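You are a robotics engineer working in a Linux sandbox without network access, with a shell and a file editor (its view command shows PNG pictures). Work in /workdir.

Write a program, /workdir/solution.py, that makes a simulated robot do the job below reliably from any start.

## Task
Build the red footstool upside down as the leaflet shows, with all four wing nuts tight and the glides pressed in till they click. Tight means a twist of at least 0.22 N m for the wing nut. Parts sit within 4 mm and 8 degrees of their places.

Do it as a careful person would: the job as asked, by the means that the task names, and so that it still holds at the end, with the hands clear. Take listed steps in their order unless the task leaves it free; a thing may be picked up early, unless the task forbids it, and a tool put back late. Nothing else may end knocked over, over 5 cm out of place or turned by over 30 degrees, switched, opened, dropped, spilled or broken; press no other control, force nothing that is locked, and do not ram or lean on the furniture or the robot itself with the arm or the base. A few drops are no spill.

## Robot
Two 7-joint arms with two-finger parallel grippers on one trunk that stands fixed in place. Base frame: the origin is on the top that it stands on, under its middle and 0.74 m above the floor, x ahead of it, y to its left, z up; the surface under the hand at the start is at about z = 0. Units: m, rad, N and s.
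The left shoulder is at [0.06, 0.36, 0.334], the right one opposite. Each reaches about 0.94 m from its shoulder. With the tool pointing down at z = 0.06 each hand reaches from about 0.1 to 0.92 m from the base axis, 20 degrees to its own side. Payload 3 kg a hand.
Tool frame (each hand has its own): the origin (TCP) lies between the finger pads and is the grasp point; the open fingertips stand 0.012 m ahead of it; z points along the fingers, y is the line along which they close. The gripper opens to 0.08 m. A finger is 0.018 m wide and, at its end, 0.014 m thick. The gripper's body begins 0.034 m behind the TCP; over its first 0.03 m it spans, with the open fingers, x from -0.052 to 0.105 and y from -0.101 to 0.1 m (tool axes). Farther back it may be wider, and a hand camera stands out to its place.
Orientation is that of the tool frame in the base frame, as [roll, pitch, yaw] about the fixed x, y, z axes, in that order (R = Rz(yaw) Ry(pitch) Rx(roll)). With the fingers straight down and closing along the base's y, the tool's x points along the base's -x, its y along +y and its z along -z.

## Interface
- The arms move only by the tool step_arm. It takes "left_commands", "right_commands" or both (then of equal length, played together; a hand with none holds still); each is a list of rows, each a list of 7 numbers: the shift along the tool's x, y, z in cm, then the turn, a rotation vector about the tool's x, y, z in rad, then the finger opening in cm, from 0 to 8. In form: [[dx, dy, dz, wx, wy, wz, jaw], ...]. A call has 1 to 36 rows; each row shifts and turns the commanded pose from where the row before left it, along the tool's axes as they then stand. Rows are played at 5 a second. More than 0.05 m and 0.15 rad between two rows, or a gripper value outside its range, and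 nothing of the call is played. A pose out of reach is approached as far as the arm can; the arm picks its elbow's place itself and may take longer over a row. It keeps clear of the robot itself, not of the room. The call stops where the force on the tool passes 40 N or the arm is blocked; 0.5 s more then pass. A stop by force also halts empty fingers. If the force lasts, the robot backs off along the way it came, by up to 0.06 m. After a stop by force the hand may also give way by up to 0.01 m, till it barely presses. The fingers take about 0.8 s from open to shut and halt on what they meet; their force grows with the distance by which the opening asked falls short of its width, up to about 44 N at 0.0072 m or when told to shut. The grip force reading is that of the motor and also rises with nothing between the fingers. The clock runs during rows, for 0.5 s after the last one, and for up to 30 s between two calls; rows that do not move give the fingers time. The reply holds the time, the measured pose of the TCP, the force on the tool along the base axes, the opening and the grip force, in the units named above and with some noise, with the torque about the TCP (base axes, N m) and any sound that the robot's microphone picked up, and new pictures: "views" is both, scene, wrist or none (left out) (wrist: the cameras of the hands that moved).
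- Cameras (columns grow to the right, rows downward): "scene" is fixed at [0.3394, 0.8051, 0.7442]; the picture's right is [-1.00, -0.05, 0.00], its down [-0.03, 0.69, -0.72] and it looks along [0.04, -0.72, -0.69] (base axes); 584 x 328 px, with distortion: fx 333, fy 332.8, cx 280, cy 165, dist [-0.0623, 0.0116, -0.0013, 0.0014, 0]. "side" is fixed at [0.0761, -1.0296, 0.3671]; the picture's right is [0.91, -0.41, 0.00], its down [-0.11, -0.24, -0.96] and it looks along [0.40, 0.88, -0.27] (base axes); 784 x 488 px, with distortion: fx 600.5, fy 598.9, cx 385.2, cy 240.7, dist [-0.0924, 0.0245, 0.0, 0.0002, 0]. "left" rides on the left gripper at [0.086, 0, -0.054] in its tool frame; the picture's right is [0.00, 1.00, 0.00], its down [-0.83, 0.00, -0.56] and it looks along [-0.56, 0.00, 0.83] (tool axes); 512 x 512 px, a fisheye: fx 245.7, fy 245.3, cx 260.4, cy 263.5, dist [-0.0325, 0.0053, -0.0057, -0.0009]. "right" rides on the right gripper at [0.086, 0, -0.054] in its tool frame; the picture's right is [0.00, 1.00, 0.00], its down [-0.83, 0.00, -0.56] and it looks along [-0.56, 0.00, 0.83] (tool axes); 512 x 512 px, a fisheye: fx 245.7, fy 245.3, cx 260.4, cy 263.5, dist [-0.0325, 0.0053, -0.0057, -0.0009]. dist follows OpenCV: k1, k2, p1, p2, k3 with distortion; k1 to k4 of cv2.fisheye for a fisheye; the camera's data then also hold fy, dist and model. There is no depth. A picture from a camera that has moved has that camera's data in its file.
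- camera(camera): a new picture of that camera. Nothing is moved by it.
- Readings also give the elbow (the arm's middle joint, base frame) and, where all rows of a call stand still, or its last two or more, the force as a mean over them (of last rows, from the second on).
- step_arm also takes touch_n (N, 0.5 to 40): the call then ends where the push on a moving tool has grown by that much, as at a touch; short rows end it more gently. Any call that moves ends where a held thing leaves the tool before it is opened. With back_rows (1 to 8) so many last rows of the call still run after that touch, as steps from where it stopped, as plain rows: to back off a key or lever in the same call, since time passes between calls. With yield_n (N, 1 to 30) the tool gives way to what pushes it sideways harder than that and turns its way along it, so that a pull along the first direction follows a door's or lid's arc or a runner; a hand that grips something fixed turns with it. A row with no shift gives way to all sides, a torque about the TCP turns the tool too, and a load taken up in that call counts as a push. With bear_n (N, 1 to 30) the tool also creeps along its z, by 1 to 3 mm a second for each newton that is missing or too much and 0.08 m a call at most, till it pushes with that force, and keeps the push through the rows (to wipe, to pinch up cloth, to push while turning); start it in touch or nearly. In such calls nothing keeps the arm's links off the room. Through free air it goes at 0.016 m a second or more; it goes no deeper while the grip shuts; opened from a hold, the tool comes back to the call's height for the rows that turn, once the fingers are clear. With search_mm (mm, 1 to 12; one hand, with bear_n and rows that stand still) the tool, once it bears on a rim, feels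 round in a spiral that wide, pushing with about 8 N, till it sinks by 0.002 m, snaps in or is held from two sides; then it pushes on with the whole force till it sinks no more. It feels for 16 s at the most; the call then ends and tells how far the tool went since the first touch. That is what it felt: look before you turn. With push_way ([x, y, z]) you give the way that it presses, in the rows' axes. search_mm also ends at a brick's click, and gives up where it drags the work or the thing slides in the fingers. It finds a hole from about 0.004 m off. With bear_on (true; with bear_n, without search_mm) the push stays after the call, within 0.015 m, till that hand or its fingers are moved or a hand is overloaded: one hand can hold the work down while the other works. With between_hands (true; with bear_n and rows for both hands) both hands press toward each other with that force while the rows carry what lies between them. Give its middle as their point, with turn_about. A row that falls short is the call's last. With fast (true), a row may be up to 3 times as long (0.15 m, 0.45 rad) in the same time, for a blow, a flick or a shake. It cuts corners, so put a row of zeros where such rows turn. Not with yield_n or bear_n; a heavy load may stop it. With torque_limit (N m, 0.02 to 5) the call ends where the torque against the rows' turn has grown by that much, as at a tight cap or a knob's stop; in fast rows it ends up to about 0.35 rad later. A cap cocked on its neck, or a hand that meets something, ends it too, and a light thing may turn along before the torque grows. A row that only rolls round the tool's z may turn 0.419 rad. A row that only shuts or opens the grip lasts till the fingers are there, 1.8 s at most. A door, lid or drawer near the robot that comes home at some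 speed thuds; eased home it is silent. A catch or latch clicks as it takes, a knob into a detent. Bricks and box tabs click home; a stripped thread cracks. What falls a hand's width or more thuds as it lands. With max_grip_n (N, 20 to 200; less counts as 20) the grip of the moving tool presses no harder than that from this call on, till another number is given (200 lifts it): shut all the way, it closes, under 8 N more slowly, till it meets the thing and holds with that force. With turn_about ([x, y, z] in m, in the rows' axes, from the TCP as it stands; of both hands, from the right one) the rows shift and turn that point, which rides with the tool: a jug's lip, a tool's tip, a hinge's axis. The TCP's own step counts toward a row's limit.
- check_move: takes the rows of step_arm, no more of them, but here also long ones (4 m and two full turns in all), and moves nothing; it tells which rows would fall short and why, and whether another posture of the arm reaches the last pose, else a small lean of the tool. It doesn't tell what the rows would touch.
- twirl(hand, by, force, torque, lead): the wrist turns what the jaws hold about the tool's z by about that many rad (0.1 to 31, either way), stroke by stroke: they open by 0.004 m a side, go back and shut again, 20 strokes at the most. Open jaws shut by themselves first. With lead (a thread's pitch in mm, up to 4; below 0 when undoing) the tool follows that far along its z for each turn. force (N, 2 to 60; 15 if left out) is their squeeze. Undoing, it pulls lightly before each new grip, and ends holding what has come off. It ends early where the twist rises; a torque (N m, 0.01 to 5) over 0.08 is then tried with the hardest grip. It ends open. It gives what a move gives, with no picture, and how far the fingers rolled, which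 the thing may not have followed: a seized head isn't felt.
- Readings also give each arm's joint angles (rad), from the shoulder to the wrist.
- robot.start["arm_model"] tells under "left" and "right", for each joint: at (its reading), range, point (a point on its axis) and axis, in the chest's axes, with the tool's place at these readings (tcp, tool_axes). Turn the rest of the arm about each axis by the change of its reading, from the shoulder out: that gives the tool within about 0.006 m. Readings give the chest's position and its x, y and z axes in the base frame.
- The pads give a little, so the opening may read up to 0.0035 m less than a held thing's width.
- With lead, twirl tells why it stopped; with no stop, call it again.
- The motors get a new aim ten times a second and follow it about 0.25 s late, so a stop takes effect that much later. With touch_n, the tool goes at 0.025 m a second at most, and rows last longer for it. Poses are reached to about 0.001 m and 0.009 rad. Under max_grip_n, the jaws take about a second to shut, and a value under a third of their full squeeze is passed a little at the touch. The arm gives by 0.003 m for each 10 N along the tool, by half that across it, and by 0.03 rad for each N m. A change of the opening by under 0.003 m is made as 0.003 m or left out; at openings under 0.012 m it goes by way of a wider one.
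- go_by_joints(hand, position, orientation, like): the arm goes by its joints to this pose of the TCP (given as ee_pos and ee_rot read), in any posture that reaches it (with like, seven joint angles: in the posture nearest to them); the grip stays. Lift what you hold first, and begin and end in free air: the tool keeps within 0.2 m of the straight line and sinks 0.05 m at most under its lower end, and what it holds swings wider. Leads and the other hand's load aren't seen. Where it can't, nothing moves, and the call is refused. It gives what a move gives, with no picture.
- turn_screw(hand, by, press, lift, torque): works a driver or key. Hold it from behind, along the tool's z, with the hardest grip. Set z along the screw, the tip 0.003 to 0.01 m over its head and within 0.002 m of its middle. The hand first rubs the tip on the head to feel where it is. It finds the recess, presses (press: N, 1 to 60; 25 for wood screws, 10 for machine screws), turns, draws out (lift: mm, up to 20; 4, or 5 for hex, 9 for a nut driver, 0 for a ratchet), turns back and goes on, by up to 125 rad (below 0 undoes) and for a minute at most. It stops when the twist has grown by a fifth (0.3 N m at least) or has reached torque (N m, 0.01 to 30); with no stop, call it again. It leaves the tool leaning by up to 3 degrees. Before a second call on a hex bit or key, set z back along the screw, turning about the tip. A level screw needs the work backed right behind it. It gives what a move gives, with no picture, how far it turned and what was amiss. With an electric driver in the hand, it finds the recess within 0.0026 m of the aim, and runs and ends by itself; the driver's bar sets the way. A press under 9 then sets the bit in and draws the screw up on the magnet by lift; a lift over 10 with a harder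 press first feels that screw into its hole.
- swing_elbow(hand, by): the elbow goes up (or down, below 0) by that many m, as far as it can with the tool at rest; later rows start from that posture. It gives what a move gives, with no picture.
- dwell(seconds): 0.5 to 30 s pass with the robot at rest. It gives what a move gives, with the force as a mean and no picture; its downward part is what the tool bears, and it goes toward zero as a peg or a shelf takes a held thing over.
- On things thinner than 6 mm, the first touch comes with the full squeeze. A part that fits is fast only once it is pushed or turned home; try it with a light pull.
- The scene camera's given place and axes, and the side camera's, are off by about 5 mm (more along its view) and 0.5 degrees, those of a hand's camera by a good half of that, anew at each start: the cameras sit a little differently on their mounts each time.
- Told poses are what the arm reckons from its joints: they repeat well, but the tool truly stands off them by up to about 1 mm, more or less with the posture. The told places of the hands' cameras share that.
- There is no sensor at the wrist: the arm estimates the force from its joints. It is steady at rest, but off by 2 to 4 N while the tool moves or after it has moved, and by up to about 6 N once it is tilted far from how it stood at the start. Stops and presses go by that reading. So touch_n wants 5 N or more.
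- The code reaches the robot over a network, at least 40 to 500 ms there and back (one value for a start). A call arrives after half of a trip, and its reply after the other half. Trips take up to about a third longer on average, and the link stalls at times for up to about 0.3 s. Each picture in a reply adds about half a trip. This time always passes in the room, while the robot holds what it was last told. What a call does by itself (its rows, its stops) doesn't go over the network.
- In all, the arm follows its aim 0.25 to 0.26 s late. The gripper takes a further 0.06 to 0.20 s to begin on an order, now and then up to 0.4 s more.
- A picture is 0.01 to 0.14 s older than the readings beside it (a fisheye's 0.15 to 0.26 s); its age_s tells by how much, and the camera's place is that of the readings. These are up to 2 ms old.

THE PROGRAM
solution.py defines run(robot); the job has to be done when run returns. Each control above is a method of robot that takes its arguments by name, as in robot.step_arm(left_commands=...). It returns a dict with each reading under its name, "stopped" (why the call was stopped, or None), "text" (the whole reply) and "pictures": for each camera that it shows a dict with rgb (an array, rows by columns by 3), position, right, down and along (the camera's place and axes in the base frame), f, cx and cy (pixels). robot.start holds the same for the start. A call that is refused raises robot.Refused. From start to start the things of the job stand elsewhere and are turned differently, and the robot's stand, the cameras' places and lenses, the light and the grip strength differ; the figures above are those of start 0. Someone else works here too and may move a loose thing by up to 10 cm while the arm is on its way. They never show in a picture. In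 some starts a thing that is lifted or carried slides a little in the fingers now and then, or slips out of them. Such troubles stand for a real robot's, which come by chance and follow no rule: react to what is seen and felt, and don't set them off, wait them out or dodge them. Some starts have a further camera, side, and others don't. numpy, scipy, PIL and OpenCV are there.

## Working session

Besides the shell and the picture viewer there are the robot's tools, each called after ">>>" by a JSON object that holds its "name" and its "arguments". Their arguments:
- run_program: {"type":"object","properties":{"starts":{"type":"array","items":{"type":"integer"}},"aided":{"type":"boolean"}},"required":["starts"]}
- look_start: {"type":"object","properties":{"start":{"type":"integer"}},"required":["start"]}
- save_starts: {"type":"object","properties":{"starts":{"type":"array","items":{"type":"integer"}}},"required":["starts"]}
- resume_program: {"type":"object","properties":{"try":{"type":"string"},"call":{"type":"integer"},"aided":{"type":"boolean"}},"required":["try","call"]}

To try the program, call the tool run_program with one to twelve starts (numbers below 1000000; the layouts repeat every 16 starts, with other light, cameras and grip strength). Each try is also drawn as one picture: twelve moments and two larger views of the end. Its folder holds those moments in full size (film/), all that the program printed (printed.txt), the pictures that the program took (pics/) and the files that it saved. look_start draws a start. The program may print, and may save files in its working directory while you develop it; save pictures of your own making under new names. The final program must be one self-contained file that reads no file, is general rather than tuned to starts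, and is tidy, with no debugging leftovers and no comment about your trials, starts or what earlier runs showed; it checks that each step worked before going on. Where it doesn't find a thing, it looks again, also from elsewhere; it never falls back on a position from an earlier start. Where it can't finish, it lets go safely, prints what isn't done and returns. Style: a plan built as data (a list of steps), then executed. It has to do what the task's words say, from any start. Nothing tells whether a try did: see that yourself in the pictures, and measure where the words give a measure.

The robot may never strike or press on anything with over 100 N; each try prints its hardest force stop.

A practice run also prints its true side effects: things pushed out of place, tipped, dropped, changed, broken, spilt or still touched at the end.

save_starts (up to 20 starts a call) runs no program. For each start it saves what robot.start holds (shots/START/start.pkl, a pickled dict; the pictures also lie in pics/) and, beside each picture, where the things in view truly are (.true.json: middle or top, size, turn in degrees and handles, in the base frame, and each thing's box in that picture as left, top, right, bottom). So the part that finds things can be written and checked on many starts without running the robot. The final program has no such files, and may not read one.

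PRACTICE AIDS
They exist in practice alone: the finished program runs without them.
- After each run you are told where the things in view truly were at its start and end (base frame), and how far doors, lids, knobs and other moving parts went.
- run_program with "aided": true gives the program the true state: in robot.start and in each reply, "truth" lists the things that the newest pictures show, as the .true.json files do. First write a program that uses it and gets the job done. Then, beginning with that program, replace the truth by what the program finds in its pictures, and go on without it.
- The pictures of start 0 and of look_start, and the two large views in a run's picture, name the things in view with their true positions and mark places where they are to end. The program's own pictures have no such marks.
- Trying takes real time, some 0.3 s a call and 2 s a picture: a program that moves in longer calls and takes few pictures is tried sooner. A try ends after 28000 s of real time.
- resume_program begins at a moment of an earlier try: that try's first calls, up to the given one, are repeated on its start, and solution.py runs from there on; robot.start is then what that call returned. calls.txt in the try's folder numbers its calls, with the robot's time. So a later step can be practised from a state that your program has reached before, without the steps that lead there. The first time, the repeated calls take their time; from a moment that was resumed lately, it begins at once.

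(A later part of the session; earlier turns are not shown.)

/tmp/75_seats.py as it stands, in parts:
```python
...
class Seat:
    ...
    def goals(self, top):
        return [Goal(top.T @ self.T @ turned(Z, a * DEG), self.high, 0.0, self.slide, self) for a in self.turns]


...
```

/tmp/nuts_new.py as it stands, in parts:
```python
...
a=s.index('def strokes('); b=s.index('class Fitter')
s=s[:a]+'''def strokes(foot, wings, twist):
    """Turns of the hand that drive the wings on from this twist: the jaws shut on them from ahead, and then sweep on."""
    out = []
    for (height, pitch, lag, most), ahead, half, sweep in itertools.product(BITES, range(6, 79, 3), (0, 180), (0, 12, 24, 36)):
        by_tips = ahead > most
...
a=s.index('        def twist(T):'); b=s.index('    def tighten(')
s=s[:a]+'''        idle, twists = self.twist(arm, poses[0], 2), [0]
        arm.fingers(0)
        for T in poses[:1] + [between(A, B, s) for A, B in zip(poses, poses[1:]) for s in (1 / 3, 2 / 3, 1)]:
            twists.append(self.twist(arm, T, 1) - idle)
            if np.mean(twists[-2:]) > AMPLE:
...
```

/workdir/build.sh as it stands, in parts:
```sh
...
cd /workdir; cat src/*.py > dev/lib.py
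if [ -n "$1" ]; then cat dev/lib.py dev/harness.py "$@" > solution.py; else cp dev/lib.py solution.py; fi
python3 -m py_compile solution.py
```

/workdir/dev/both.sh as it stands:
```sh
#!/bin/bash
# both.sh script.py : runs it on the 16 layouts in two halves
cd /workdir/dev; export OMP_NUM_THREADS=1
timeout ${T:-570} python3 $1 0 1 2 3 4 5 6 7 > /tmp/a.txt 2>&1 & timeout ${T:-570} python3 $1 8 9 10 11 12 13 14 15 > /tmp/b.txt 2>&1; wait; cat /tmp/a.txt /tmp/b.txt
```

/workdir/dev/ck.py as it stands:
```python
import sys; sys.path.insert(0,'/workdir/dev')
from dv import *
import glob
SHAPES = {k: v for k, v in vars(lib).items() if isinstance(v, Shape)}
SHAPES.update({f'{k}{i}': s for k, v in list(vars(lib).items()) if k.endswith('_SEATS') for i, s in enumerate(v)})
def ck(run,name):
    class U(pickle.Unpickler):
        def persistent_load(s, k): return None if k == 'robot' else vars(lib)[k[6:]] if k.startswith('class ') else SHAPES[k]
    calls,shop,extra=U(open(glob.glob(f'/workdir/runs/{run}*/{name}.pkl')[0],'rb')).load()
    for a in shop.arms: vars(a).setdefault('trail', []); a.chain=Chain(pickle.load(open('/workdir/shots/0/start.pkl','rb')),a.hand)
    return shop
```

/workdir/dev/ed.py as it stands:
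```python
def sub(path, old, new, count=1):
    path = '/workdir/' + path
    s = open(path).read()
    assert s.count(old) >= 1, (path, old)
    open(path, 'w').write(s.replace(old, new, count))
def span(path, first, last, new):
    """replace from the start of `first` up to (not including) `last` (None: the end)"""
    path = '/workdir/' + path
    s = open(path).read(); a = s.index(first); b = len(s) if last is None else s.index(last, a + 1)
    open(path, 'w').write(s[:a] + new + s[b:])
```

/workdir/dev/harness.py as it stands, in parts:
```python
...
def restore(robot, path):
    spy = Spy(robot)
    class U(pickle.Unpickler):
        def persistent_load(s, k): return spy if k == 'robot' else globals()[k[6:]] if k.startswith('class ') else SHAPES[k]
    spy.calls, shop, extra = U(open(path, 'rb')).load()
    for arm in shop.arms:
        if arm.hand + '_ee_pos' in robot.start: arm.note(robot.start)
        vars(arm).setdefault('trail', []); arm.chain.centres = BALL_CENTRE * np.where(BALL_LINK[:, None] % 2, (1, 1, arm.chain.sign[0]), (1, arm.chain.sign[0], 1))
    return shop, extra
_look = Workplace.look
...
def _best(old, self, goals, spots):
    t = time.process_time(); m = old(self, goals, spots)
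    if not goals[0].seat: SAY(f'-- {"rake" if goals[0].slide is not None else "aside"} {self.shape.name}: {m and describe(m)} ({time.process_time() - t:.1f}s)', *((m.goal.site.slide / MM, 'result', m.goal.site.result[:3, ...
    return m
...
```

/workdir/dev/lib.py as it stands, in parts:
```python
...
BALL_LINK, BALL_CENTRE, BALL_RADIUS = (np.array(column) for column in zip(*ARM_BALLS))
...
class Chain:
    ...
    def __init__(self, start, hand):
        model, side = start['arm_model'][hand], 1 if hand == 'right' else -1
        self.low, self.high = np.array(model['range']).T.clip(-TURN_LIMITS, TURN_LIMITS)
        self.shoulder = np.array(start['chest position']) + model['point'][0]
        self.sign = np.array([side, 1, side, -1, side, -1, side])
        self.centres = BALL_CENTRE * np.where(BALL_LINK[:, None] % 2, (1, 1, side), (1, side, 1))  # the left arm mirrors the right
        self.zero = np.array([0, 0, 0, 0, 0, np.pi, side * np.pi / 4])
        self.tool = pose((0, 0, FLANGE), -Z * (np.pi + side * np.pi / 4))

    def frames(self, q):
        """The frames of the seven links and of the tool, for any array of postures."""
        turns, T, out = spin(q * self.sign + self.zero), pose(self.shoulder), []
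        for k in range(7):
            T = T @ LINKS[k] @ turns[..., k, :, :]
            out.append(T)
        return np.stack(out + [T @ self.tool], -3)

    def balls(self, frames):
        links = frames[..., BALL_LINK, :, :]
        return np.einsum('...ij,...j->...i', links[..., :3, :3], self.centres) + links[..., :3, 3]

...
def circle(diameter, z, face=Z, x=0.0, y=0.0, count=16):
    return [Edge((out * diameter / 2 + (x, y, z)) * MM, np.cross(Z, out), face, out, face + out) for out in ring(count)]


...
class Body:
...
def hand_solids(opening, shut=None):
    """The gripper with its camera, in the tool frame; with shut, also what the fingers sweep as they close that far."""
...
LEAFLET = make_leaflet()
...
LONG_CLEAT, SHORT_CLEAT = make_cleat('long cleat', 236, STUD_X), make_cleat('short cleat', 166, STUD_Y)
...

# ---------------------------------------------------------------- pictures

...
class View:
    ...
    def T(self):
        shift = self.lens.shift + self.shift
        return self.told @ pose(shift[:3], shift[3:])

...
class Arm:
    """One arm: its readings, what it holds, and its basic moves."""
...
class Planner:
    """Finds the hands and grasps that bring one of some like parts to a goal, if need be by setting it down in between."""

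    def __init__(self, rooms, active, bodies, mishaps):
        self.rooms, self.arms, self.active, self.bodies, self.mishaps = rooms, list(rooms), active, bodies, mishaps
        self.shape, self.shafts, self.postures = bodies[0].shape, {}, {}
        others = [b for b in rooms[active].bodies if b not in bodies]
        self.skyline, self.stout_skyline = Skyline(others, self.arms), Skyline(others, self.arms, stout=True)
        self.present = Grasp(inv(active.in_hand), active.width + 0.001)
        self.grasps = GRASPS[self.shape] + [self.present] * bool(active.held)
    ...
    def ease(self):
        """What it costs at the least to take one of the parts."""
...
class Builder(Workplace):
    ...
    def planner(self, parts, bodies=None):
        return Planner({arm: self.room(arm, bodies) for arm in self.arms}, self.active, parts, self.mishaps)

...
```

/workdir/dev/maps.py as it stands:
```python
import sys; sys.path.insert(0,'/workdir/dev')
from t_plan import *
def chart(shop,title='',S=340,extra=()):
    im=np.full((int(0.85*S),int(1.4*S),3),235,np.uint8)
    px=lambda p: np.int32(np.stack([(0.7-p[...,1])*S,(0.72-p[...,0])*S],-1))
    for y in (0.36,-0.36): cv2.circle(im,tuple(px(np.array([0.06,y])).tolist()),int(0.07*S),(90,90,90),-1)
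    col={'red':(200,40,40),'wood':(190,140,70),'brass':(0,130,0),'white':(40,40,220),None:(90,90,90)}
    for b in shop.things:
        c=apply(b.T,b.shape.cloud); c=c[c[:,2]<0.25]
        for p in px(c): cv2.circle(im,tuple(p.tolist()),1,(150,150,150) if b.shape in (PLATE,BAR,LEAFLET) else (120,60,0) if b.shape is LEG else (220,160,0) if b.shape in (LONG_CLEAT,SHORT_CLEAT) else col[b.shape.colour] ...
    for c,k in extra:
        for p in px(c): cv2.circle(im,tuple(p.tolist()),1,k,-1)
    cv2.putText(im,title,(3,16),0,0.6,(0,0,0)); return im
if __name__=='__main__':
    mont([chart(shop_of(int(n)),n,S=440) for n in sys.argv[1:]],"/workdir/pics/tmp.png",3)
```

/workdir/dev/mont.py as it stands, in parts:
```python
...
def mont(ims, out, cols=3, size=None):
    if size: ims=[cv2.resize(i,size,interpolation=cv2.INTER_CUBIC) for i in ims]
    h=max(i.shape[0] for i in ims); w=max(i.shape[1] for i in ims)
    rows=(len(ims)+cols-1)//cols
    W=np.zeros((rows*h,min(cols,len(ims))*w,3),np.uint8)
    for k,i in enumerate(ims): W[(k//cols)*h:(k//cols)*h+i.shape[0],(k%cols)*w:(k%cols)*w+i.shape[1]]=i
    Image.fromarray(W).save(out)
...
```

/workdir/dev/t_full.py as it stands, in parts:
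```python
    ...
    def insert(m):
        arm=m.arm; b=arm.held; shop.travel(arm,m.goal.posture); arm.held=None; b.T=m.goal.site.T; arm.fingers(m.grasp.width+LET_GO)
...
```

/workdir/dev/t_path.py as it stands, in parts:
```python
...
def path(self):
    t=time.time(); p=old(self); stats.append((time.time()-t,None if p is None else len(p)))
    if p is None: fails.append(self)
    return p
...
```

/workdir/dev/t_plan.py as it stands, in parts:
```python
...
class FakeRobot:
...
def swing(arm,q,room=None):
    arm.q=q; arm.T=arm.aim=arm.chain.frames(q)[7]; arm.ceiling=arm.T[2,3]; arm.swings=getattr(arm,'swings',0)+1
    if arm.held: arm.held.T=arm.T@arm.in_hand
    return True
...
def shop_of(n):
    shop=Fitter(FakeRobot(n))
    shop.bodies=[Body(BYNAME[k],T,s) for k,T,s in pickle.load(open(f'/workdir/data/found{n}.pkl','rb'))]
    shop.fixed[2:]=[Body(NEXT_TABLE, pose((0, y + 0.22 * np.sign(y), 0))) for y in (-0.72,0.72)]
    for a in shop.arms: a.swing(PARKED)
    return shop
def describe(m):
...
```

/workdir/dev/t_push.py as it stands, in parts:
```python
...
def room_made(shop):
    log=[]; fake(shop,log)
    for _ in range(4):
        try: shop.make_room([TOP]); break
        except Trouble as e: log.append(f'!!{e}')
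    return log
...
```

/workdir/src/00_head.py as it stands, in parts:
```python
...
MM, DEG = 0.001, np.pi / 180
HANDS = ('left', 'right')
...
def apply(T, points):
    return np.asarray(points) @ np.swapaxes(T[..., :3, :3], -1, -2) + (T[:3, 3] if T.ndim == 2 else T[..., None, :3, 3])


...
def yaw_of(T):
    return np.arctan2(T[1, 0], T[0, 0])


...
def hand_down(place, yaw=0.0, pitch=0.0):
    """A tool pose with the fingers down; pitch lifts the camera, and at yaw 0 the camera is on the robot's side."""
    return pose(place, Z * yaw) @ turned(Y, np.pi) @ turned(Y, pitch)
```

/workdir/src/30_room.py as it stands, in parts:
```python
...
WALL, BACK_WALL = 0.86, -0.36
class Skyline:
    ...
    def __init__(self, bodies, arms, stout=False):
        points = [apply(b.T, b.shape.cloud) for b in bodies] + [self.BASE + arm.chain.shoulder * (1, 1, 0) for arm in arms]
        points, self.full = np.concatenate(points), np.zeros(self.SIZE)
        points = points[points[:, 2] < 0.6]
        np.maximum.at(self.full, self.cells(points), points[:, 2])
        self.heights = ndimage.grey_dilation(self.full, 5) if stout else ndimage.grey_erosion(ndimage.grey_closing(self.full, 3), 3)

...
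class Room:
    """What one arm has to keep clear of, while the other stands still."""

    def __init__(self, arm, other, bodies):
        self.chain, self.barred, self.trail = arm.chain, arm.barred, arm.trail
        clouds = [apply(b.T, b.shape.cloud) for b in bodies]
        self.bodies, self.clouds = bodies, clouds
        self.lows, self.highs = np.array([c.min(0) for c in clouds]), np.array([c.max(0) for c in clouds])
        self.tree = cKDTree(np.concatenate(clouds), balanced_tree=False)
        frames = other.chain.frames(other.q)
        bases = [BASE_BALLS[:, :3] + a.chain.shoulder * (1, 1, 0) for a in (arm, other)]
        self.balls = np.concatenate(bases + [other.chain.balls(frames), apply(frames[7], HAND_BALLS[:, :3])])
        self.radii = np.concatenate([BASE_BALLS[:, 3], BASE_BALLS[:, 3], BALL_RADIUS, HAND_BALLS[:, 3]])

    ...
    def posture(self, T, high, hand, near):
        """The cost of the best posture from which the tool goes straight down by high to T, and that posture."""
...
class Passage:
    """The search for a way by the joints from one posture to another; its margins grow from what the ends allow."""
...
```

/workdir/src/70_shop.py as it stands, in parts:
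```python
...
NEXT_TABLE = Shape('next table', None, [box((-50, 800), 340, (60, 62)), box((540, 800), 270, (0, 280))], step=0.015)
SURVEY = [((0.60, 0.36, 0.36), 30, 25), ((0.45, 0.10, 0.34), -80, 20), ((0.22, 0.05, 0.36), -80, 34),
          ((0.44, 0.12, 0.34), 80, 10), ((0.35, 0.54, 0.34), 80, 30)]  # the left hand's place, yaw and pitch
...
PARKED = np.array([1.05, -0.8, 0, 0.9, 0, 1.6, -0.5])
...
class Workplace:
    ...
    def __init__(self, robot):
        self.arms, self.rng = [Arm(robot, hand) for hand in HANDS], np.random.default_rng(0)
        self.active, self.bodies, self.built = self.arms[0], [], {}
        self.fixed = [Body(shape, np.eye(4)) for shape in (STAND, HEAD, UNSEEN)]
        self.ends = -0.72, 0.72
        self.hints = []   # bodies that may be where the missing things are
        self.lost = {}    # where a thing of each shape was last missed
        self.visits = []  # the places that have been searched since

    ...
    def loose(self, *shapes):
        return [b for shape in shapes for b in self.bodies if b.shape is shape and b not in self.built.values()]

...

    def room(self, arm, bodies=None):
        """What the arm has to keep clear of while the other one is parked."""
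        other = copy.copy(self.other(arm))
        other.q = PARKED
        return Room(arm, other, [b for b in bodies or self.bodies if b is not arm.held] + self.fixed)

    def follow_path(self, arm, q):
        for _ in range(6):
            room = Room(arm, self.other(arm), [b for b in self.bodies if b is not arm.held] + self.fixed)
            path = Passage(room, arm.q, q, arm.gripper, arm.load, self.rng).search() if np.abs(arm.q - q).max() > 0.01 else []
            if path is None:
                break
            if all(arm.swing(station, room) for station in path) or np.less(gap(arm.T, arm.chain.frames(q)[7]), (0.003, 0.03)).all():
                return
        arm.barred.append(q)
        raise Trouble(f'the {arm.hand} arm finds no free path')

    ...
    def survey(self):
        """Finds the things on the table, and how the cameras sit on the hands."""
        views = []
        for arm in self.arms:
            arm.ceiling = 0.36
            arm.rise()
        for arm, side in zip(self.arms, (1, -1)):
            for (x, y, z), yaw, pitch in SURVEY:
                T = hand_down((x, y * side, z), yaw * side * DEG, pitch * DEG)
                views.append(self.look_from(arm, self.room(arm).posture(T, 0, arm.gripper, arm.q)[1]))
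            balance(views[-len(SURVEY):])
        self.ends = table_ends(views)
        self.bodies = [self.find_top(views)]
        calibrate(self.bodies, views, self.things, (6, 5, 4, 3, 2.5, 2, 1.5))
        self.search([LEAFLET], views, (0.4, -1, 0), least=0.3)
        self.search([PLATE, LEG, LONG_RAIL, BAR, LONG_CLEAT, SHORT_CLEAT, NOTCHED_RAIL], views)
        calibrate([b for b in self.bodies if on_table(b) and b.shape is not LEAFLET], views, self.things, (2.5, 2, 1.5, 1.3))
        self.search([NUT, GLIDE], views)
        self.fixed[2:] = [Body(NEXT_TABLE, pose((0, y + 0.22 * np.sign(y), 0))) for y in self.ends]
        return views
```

View /workdir/pics/tmp.png

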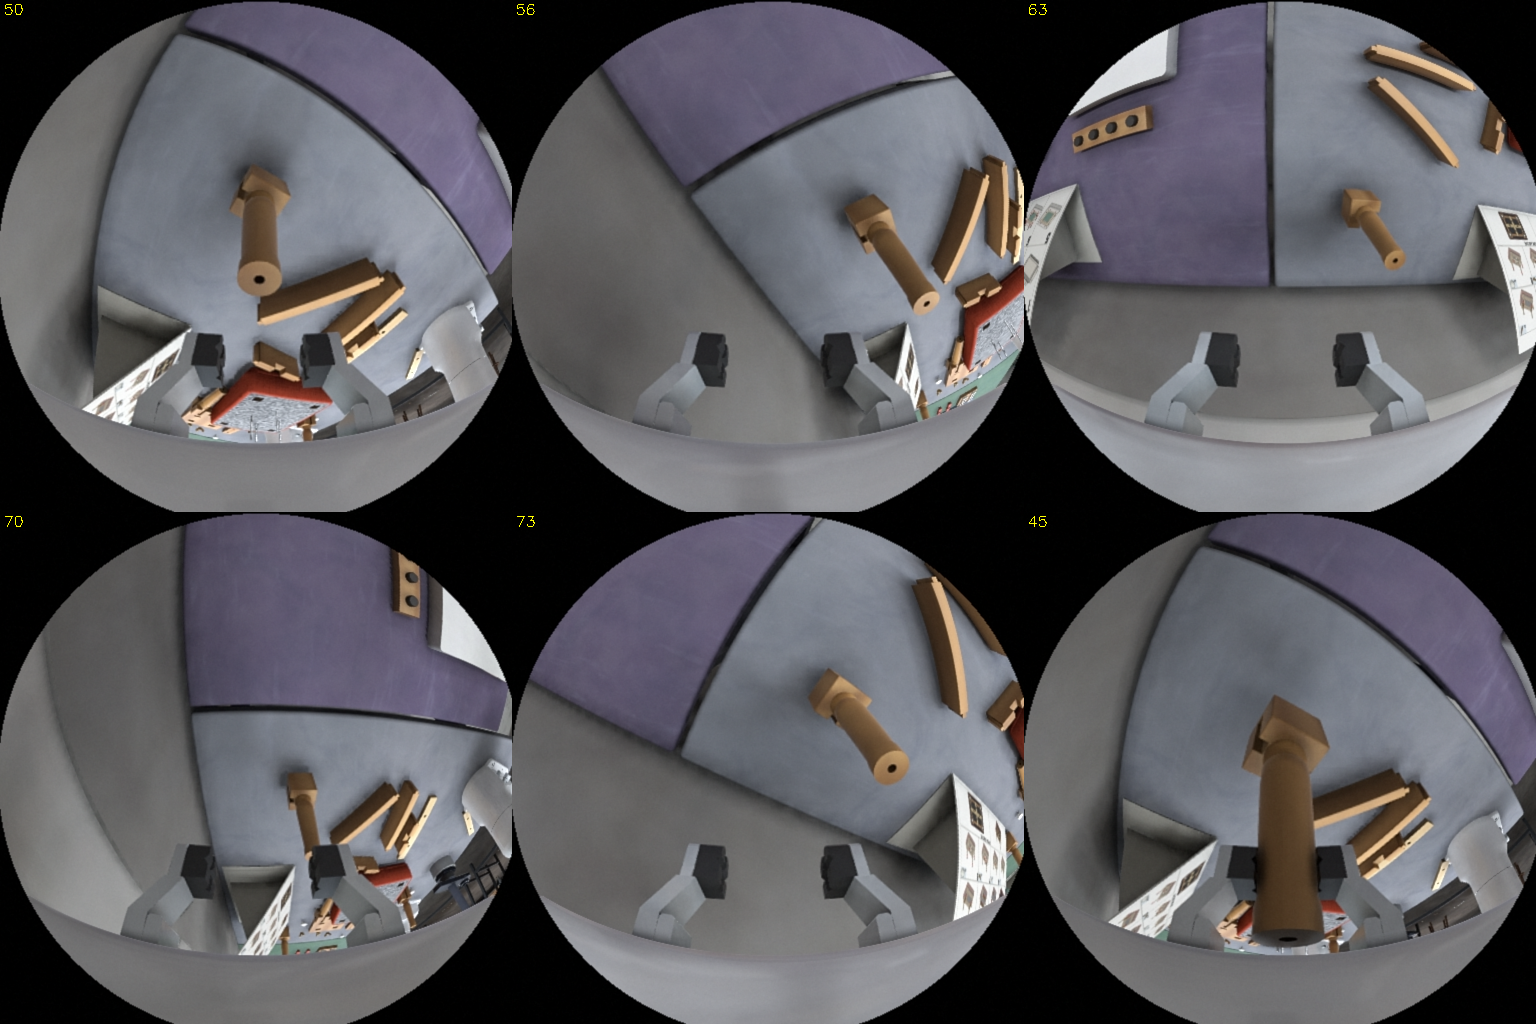

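View /workdir/runs/038_start108/film.png

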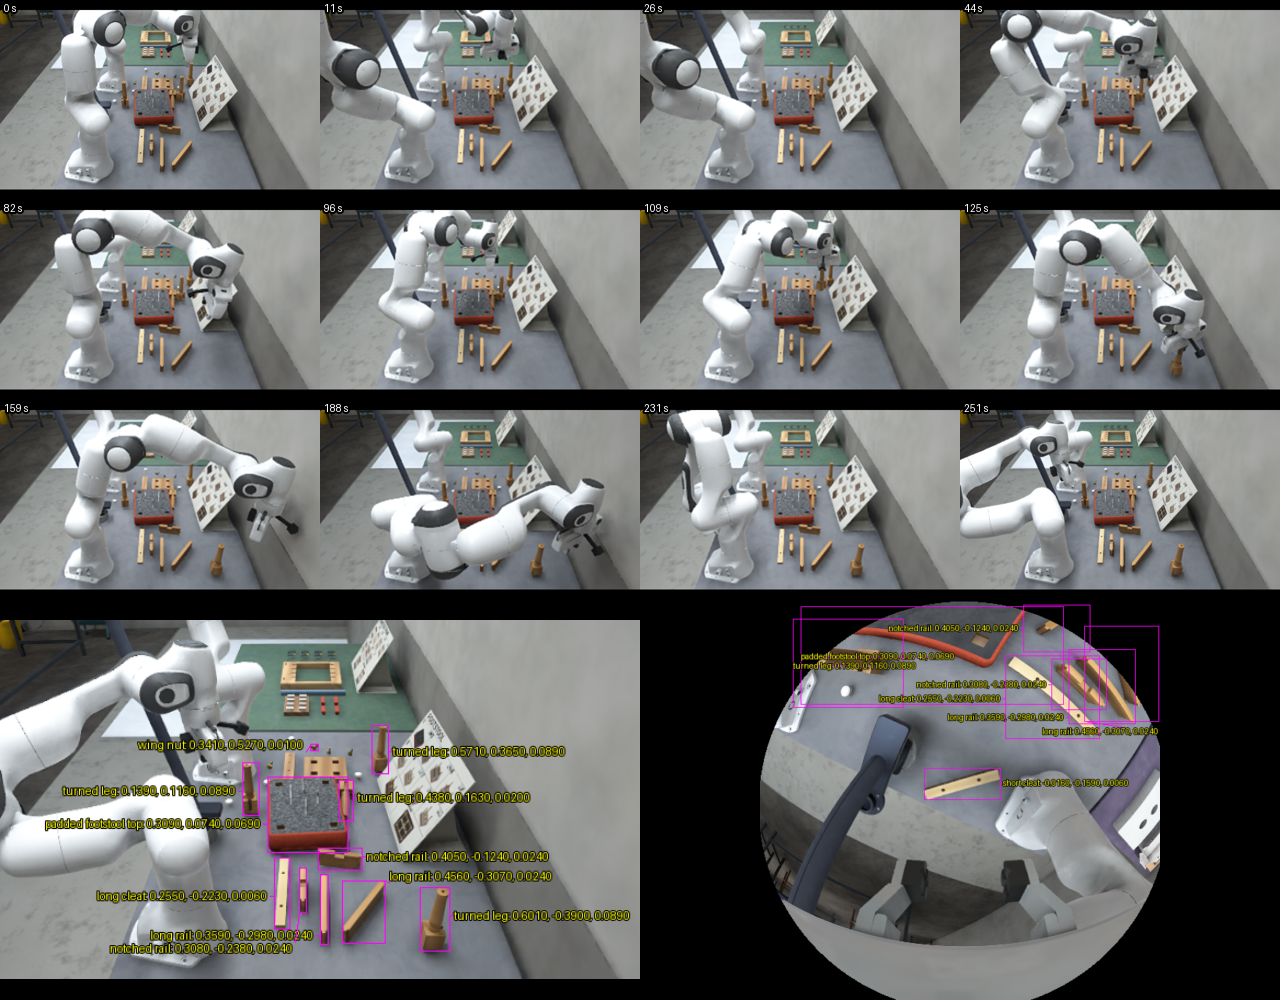

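```bash
cd /workdir/dev; export OMP_NUM_THREADS=1; grep -n "def table_ends" -A22 ../src/*.py; grep -n "WALL" ../src/*.py | cut -c1-150; python3 - <<'EOF'
from t_plan import *
import json
ims=[]
for n in range(16):
    shop=shop_of(n); L=[b for b in shop.bodies if b.shape is LEAFLET]
    far=max(apply(b.T,b.shape.cloud)[:,0].max() for b in shop.bodies if b.shape is not LEAFLET)
    print(n,[(b.T[:2,3].round(3).tolist(),round(yaw_of(b.T)/DEG),round(apply(b.T,b.shape.cloud)[:,0].max(),3),round(b.score,2)) for b in L],'parts to',round(far,3))
    p=shop.arms[0].robot.start['pictures']; k='scene' if 'side' not in p else 'side'
    c=p[k]; im=np.ascontiguousarray(c['rgb'])
    R=np.array([c['right'],c['down'],c['along']]); 
    for x,col in ((0.75,(0,255,0)),(0.8,(255,0,0)),(0.85,(0,0,255)),(0.9,(255,255,0))):
        P=np.array([(x,y,0) for y in np.arange(-0.7,0.71,0.05)]); C=(P-c['position'])@R.T; C=C[C[:,2]>0.1]
        uv=cv2.projectPoints(C,np.zeros(3),np.zeros(3),np.array([[c['f'],0,c['cx']],[0,c['fy'],c['cy']],[0,0,1]]),np.array(c['dist']))[0][:,0]
        for u in uv:
            if np.abs(u).max()<2000: cv2.circle(im,(int(u[0]),int(u[1])),2,col,-1)
    im=cv2.resize(im,(480,290)); cv2.putText(im,str(n),(3,20),0,0.7,(255,0,0),2); ims.append(im)
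mont(ims,'/workdir/pics/tmp.png',4)
EOF
```

```text
../src/45_find.py:218:def table_ends(views):
../src/45_find.py-219-    """The y at which the grey table ends on the right and on the left."""
../src/45_find.py-220-    ys = np.arange(-0.9, 0.9, 0.01)
../src/45_find.py-221-    spots = np.stack(np.meshgrid(np.arange(0.05, 0.6, 0.02), ys, [0]), -1).reshape(-1, 3)
../src/45_find.py-222-    grey, shown = np.zeros((2, len(ys)))
../src/45_find.py-223-    for view in views:
../src/45_find.py-224-        seen = view.shows(spots)
../src/45_find.py-225-        grey += (seen * likeness('grey', view.read(view.project(spots)))).reshape(len(ys), -1).sum(1)
../src/45_find.py-226-        shown += seen.reshape(len(ys), -1).sum(1)
../src/45_find.py-227-    beyond = ndimage.median_filter(grey / (shown + 1), 5) < 0.25
../src/45_find.py-228-    return max(ys[beyond & (ys < -0.4)], default=-0.9), min(ys[beyond & (ys > 0.4)], default=0.9)
../src/45_find.py-229-
../src/45_find.py-230-
../src/45_find.py-231-def discover(shapes, views, bodies, fixed, region, rng, least):
../src/45_find.py-232-    """Looks in the views for those things of these shapes that the bodies lack and adds them; gives the doubtful rest."""
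../src/45_find.py-233-    def lacking(shape):
../src/45_find.py-234-        return STOCK[shape] - sum(b.shape is shape for b in bodies)
../src/45_find.py-235-
../src/45_find.py-236-    def candidates(shape, rests):
../src/45_find.py-237-        poses = hull.propose(shape, PROBES[shape], rests, rng)
../src/45_find.py-238-        poses = [T for T in poses if all(np.greater(gap(T, R), (0.005, 0.15)).any() for R in tried)][:lacking(shape) + 1]
../src/45_find.py-239-        tried.extend(poses)
../src/45_find.py-240-        return [settle(Body(shape, T), views, bodies + fixed, ANYHOW if rests is None else ON_TABLE) for T in poses]
../src/30_room.py:12:WALL, BACK_WALL = 0.86, -0.36
../src/30_room.py:59:        least = min(FAR, low[2] + table, WALL - high[0], low[0] - BACK_WALL)
../src/30_room.py:71:        things = np.min([things, z, WALL - x, x - BACK_WALL], 0) - BALL_RADIUS[moving]
../src/70_shop.py:113:        region = np.maximum(low, (-0.1, self.ends[0], 0)), np.minimum(high, (WALL, self.ends[1], 1))
0 [([0.591, -0.022], -1, np.float64(0.791), 0.79)] parts to 0.592
1 [([0.602, -0.008], 6, np.float64(0.817), 0.73)] parts to 0.744
2 [([0.596, 0.027], -3, np.float64(0.802), 0.59)] parts to 0.65
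3 [([0.607, 0.031], 5, np.float64(0.819), 0.69)] parts to 0.624
4 [([0.594, -0.254], -1, np.float64(0.792), 0.66)] parts to 0.685
5 [([0.618, 0.077], -2, np.float64(0.821), 0.67)] parts to 0.711
6 [([0.625, 0.05], 2, np.float64(0.826), 0.67)] parts to 0.686
7 [([0.591, 0.085], 5, np.float64(0.802), 0.7)] parts to 0.582
8 [([0.619, 0.029], 3, np.float64(0.825), 0.85)] parts to 0.576
9 [([0.613, -0.177], -2, np.float64(0.816), 0.57)] parts to 0.588
10 [([0.597, -0.216], -2, np.float64(0.799), 0.6)] parts to 0.699
11 [([0.591, 0.115], -5, np.float64(0.805), 0.7)] parts to 0.657
12 [([0.57, 0.094], 3, np.float64(0.774), 0.7)] parts to 0.596
13 [([0.584, -0.172], 5, np.float64(0.797), 0.74)] parts to 0.651
14 [([0.586, 0.028], -2, np.float64(0.79), 0.72)] parts to 0.653
15 [([0.567, -0.117], 1, np.float64(0.767), 0.57)] parts to 0.593
```

View /workdir/pics/tmp.png

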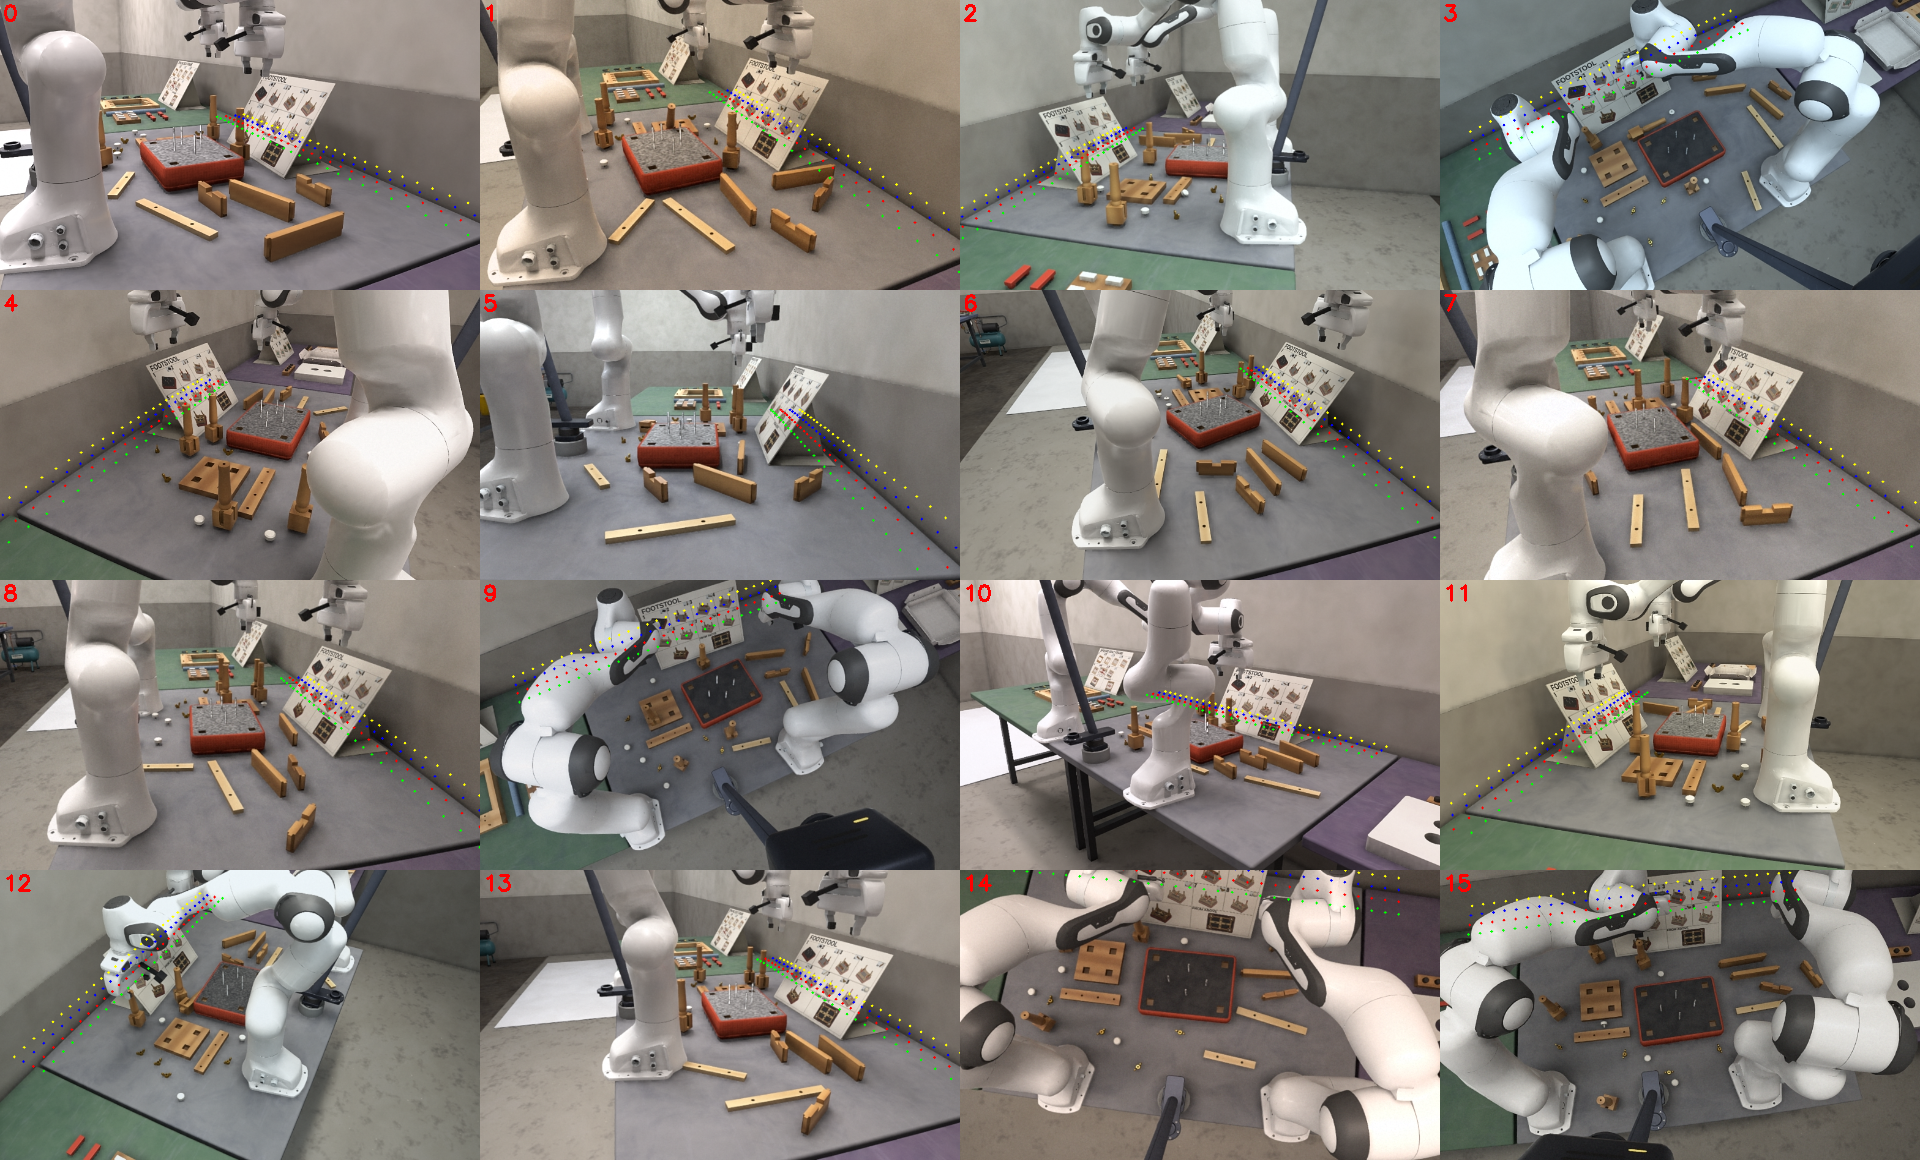

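```bash
cd /workdir; cat > /tmp/e.py <<'EOF'
from ed import *
R='src/30_room.py'; S='src/70_shop.py'
sub(R, "WALL, BACK_WALL = 0.86, -0.36\n", "BEHIND = -0.36                                  # the arms go no farther back\n")
sub(R, """    def __init__(self, arm, other, bodies):
        self.chain, self.barred, self.trail = arm.chain, arm.barred, arm.trail
""", """    def __init__(self, arm, other, bodies, wall):
        self.chain, self.barred, self.trail, self.wall = arm.chain, arm.barred, arm.trail, wall
""")
sub(R, "WALL - high[0], low[0] - BACK_WALL", "self.wall - high[0], low[0] - BEHIND")
sub(R, "WALL - x, x - BACK_WALL", "self.wall - x, x - BEHIND")
sub(S, "        self.ends = -0.72, 0.72\n", "        self.ends, self.wall = (-0.72, 0.72), 0.75  # the table's y at its ends and x at the wall, till they are seen\n")
span(S, "    def room(self, arm, bodies=None):", "            path = Passage(", '''    def room(self, arm, bodies=None, parked=True):
        """What the arm has to keep clear of while the other one is parked, or else stays where it is."""
        other = copy.copy(self.other(arm))
        other.q = PARKED if parked else other.q
        return Room(arm, other, [b for b in bodies or self.bodies if b is not arm.held] + self.fixed, self.wall)

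    def follow_path(self, arm, q):
        for _ in range(6):
            room = self.room(arm, parked=False)
''')
sub(S, "np.minimum(high, (WALL, self.ends[1], 1))", "np.minimum(high, (0.86, self.ends[1], 1))")
sub(S, """        self.fixed[2:] = [Body(NEXT_TABLE""", """        self.wall = np.clip(max(apply(b.T, b.shape.cloud)[:, 0].max() for b in self.bodies) + 0.005, self.wall, 0.85)
        self.fixed[2:] = [Body(NEXT_TABLE""")
sub('dev/harness.py', "if m and goals[0].slide is not None else ()))", "if m and m.goal.site.slide is not None else ()))")
sub('dev/t_plan.py', "    for a in shop.arms: a.swing(PARKED)\n", "    shop.wall=max(apply(b.T,b.shape.cloud)[:,0].max() for b in shop.bodies)+0.005\n    for a in shop.arms: a.swing(PARKED)\n")
sub('dev/ck.py', "    return shop", "    vars(shop).setdefault('wall',max(apply(b.T,b.shape.cloud)[:,0].max() for b in shop.bodies)+0.005)\n    return shop")
EOF
cd dev; PYTHONPATH=. python3 /tmp/e.py; cd ..; grep -n "LIMIT\|Room(" dev/harness.py dev/tail*.py | cut -c1-160; sed -i 's/LIMIT *= *2700/LIMIT = 4000/' dev/harness.py dev/tail.py; ./build.sh dev/tail.py; cd dev; export OMP_NUM_THREADS=1; python3 - <<'EOF'
from t_plan import *
shop=shop_of(12); arm=shop.arms[1]
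for q in ([-0.04,0.33,-0.11,1.69,0.03,1.13,-2.69],[-0.07,0.33,-0.07,1.73,0,1.07,-2.71],[-0.92,0.85,1.08,1.71,-0.9,1.38,-2.73]):
    F=arm.chain.frames(np.array(q)); print(F[7][:3,3].round(3), apply(F[7],hand_solids(0.04).corners)[:,0].max().round(3), (arm.chain.balls(F)[:,0]+BALL_RADIUS).max().round(3))
for (x,y,z),yaw,pitch in SURVEY:
    T=hand_down((x,y,z),yaw*DEG,pitch*DEG); shop.wall=0.75; c,q=shop.room(shop.arms[0]).posture(T,0,hand_solids(0.08),shop.arms[0].q)
    print(apply(T,hand_solids(0.08).corners)[:,0].max().round(3), c, q is not None and (shop.arms[0].chain.balls(shop.arms[0].chain.frames(q))[:,0]+BALL_RADIUS).max().round(3))
for n in range(16):
    s=FakeRobot(n).start; a=[Arm(FakeRobot(n),h) for h in HANDS]; print(n,[round(max(apply(x.T,hand_solids(0.08).corners)[:,0].max(),(x.chain.balls(x.chain.frames(x.q))[:,0]+BALL_RADIUS).max()),3).item() for x in a],end=' ')
EOF
```

```text
dev/harness.py:11:LIMIT, MAX_TROUBLES, TROUBLES = 2700, 9, [0]
dev/harness.py:20:            if s.last.get('time', 0) > LIMIT or TROUBLES[0] > MAX_TROUBLES: raise Abort('dev cap')
[ 0.702 -0.45   0.307] 0.801 0.768
[ 0.703 -0.449  0.293] 0.802 0.764
[ 0.672 -0.429  0.171] 0.794 0.771
0.716 0.5513844346998507 0.737
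0.562 0.10138536761448907 0.548
0.335 0.059939250417777416 0.323
0.549 0.15498442142190555 0.495
0.464 0.08982476984462644 0.419
0 [0.637, 0.562] 1 [0.597, 0.683] 2 [0.66, 0.673] 3 [0.553, 0.608] 4 [0.672, 0.536] 5 [0.606, 0.614] 6 [0.546, 0.727] 7 [0.52, 0.586] 8 [0.515, 0.681] 9 [0.616, 0.542] 10 [0.582, 0.521] 11 [0.648, 0.585] 12 [0.494, 0.588] 13 [0.611, 0.54] 14 [0.593, 0.548] 15 [0.593, 0.499] 
```

```bash
cd /workdir; sed -i 's/(-0.72, 0.72), 0.75  #/(-0.72, 0.72), 0.77  #/' src/70_shop.py; sed -i 's/= 2700, 9/= 4000, 12/' dev/harness.py; ./build.sh dev/tail.py; cd dev; export OMP_NUM_THREADS=1; cat > /tmp/r.py <<'EOF'
import sys; sys.path.insert(0,'/workdir/dev')
from t_push import *
from ck import ck
from maps import chart
shop=ck('038_start108','s0_1')
for a in shop.arms: a.swing(PARKED)
c=shop.loose(SHORT_CLEAT)[0]; c.T[:2,3]=(-0.016,-0.159); print(shop.wall, shop.planner([c]).ease())
t=time.time(); log=room_made(shop); print(f'{time.time()-t:.0f}s','\n    '.join(log),flush=True)
EOF
cat t_full.py; (timeout 560 python3 /tmp/r.py > /tmp/b.txt 2>&1 &  timeout 560 python3 t_full.py 1 10 4 5 > /tmp/a.txt 2>&1; wait; cat /tmp/b.txt; cut -c1-260 /tmp/a.txt)
```

```text
import sys; sys.path.insert(0,'/workdir/dev')
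from t_push import *
def full(shop,name,quiet=False):
    log=[]; fake(shop,log); t00=time.time(); troubles=[]
    take0=shop.take
    def take(m):
        k=len(log); r=take0(m)
        if m.goal.site.seat: log[k:]=[f'{m.arm.hand[0]}{m.cost:.0f}']
        else: log[k]=' '.join(log[k].split(' ')[:3])+f' {m.start.site.T[:2,3].round(2)} {m.arm.hand[0]}{m.cost:.0f}'
        return r
    def insert(m):
        arm=m.arm; b=arm.held; shop.travel(arm,m.goal.posture); arm.held=None; b.T=m.goal.site.T; arm.fingers(m.grasp.width+LET_GO)
    shop.take,shop.insert=take,insert
    def find(shape,effort):
        if not shop.loose(shape): s=shop.spots(Body(shape,np.eye(4)))[0]; shop.bodies.append(Body(shape,s.T,1)); log.append('(made)')
        elif shop.lacks(shape): shop.lacks=lambda s:False
    shop.find=find; shop.recover=lambda: setattr(shop,'upset',False)
    def tighten(shop,seats):
        s=seats[0]; foot=shop.foot(s); shop.built[s].T[2,3]=foot[2]
        for ch in cranks(foot),strokes(foot,shop.rng.uniform(0,3.14),0.1): arm,c=shop.prepare(ch,s); log.append(f'{arm.hand[0]}{c.cost:.1f}')
        return s
    def press(shop,seats):
        s=seats[0]; arm,c=shop.prepare(presses(apply(shop.target(s),Z*GLIDE_TOP*MM)),s); return s
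    import builtins; lib.print=lambda s: log.append('!!'+s.split(': ')[1])
    for step in PLAN[1:]:
        log.append('|')
        if step.action is Fitter.set_in and shop.lacks(step.targets[0].shape):
            shape=step.targets[0].shape; shop.bodies.append(Body(shape,shop.spots(Body(shape,np.eye(4)))[0].T,1)); log.append('(made)')
        if not carry_out(shop,step._replace(action={Fitter.tighten:tighten,Fitter.press:press}.get(step.action,step.action))): log.append('FAILED '+step.words); break
    print(name,f'{time.time()-t00:.0f}s',' '.join(log),flush=True)
if __name__=='__main__':
  for n in map(int,sys.argv[1:]): full(shop_of(n),n)
0.779637113831711 1.266939640045166
122s loosen leg [0.44 0.16]
    aside leg [0.49 0.18] r0.5 x0 z152 p-0 SPOT tilt0 z0 -> [ 0.6  -0.39] t2
    loosen leg [0.44 0.16]
    !!the left arm finds no free path
    loosen leg [0.44 0.16]
    aside short cleat [-0.02 -0.16] l19.0 x-20 z15 p-20 SPOT tilt0 z0 -> [0.56 0.53] t53
    loosen leg [0.44 0.16]
    rake short cleat [0.56 0.53] l12.7 x-65 z16 p50 d4 SPOT tilt90 z83 -> [0.4  0.25] by [50. -3.] result [0.49 0.24] turn 22 t66
    loosen wing nut [0.18 0.39]
    rake short cleat [0.56 0.53] l11.9 x0 z14 p-10 d4 SPOT tilt90 z83 -> [0.17 0.35] by [ 21. 143.] result [0.2  0.53] turn 0 t87
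    loosen glide [0.18 0.27]
    rake long rail [ 0.46 -0.31] r14.5 x0 z30 p-20 d4 SPOT tilt90 z94 -> [0.16 0.3 ] by [ -1. -30.] result [0.18 0.24] turn 0 t105
    loosen glide [0.18 0.24]
    aside glide [0.18 0.24] r2.2 x0 z24 p-0 SPOT tilt0 z0 -> [ 0.48 -0.33] t116
Traceback (most recent call last):
  File "/workdir/dev/t_full.py", line 32, in <module>
    for n in map(int,sys.argv[1:]): full(shop_of(n),n)
                                    ~~~~^^^^^^^^^^^^^^
  File "/workdir/dev/t_full.py", line 29, in full
    if not carry_out(shop,step._replace(action={Fitter.tighten:tighten,Fitter.press:press}.get(step.action,step.action))): log.append('FAILED '+step.words); break
           ~~~~~~~~~^^^^^^^^^^^^^^^^^^^^^^^^^^^^^^^^^^^^^^^^^^^^^^^^^^^^^^^^^^^^^^^^^^^^^^^^^^^^^^^^^^^^^^^^^^^^^^^^^^^^^
  File "/workdir/dev/lib.py", line 2560, in carry_out
    done = step.action(shop, left)
  File "/workdir/dev/lib.py", line 2297, in check_slots
    views = self.look_around(self.top.middle)
  File "/workdir/dev/lib.py", line 1749, in look_around
    return [self.look_from(arm, q) for q in order]
            ~~~~~~~~~~~~~~^^^^^^^^
  File "/workdir/dev/lib.py", line 1728, in look_from
    return self.look(arm, arm.load)
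           ~~~~~~~~~^^^^^^^^^^^^^^^
TypeError: fake.<locals>.<lambda>() takes 1 positional argument but 2 were given
```

```bash
cd /workdir/dev; sed -i "s/    for step in PLAN\[1:\]:/    for step in [s for s in PLAN[1:] if s.action is not Fitter.check_slots]:/" t_full.py; T=575 ./both.sh t_full.py | cut -c1-420
```

```text
0 76s | | aside leg [0.08 [0.08 0.21] r8 r0 r1 r1 l1 | r2 r1 | r2 l3 | l2 | aside short cleat [ 0.17 -0.11] l5 l1 | l1 r2 r1 r1 | r0.0 r0.7 r0.0 r0.0 r0.0 r2.7 r0.0 r0.0 | r0 r1 r1 r3 |
1 62s | loosen short cleat [ 0.19 -0.31] aside short cleat [ 0.19 -0.31] l3 | l1 l1 r1 r4 | r1 r2 | r2 r3 | l2 | l0 | l1 r1 r1 r3 | r0.0 r0.0 r0.0 r0.5 r0.0 r0.0 r0.0 r0.3 | (made) r0 r1 r1 l2 |
2 58s | | l0 l0 l1 r1 | r1 r3 | r2 l4 | l2 | aside short cleat [ 0.19 -0.41] r7 l1 | l1 r2 r2 r2 | l0.0 l0.0 l0.0 l0.8 l0.0 l0.6 l0.0 l0.0 | r3 r1 r1 r3 |
3 94s | loosen leg [0.5  0.02] aside glide [ [ 0.52 -0.12] l1 loosen leg [0.5  0.02] rake long cleat [ 0.25 -0.43] r16 loosen short cleat [ 0.05 -0.21] rake long cleat [ 0.6  -0.56] r11 | r4 r1 r1 l4 | r2 r2 | r2 r3 | r1 | l2 | r1 r2 r1 r4 | r0.0 r0.0 r0.0 r0.2 r0.0 r2.3 r0.0 r1.0 | aside glide [0.54 [0.54 0.54] l9 l2 l1 l1 r2 |
4 50s | | l0 l1 r1 r2 | r1 r3 | r2 aside notched rail [ 0.18 -0.24] l8 l3 | r2 | aside short cleat [ 0.19 -0.51] r8 l1 | l1 l1 l1 l2 | l0.0 l0.0 l0.0 l0.0 l0.0 l0.0 l0.0 l1.5 | l1 l1 r1 l3 |
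5 76s | | r3 r1 l1 l1 | l2 aside long rail [ 0.53 -0.11] r8 l1 | l3 r3 | r1 | aside short cleat [ 0.15 -0.22] l5 l0 | r2 r2 l3 l2 | l0.0 l3.3 l0.0 l1.3 l0.0 l2.7 l0.0 l0.0 | l1 l1 l2 r2 |
6 77s | loosen short cleat [ 0.22 -0.39] aside short cleat [ 0.22 -0.39] r5 loosen wing nut [0.16 0.3 ] rake short cleat [ 0.46 -0.56] r12 | l3 l0 l0 l1 | l2 l2 | l3 l3 | l1 | r1 | r1 l1 l4 l4 | l0.0 l0.4 l0.0 l0.7 l0.0 l1.3 l0.0 r3.0 | r0 r1 aside glide [0.24 [0.24 0.34] r12 r2 r2 |
7 69s | | l0 l0 r1 r1 | r2 l3 | l2 r3 | r1 | l1 | l1 l1 r3 l5 | l0.0 l6.8 l0.0 l2.5 l0.0 l2.5 l0.0 l1.0 | l1 r1 r1 l2 |
8 144s | loosen wing nut [0.19 0.35] aside wing nut [0.22 0.4 ] l5 loosen wing nut [0.19 0.35] rake long cleat [ 0.29 -0.27] l15 | l0 l0 l1 r1 | r2 r2 | r2 r3 | l1 | l1 | l1 r2 r3 l2 | l0.0 l1.7 l0.0 l1.2 l0.0 l0.0 l0.0 l0.6 | l0 r1 r2 r2 |
9 70s | | l0 l1 r1 l1 | r2 r4 | r2 r3 | r4 | l1 | l1 l1 r1 r3 | r0.0 r0.6 r0.0 r0.4 r0.0 l1.3 l0.0 l0.0 | l0 r1 r1 r2 |
10 74s | loosen short cleat [ 0.19 -0.29] aside notched rail [ 0.24 -0.41] r5 loosen short cleat [ 0.19 -0.29] rake long cleat [ 0.29 -0.6 ] r15 | r1 r1 r1 l1 | r1 r3 | r3 r5 | l1 | aside short cleat [ 0.2  -0.43] r7 l1 | l1 l2 l2 l2 | l0.0 l1.0 l0.0 l0.6 l0.0 l0.0 l0.0 l0.0 | l1 r1 r1 r2 |
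11 71s | | l0 l1 r1 r1 | r1 r1 | r3 l3 | l1 | l1 | r3 l2 l3 r4 | r0.0 r3.3 r0.0 r1.3 r0.0 r2.8 r0.0 r0.0 | r1 r1 l3 l5 |
12 162s | loosen leg [0.44 0.16] aside leg [0.49 [0.49 0.18] l0 loosen leg [0.44 0.16] !!the right arm finds no free path loosen leg [0.44 0.16] rake short cleat [ 0.01 -0.22] r13 loosen wing nut [0.18 0.39] aside short cleat [ 0.48 -0.52] r16 loosen wing nut [0.18 0.39] rake short cleat [ 0.6 -0.4] l13 loosen glide [0.18 0.27] rake long rail [ 0.46 -0.31] r15 loosen glide [0.18 0.24] aside glide [0.18 [0.18 0.24] r1
```

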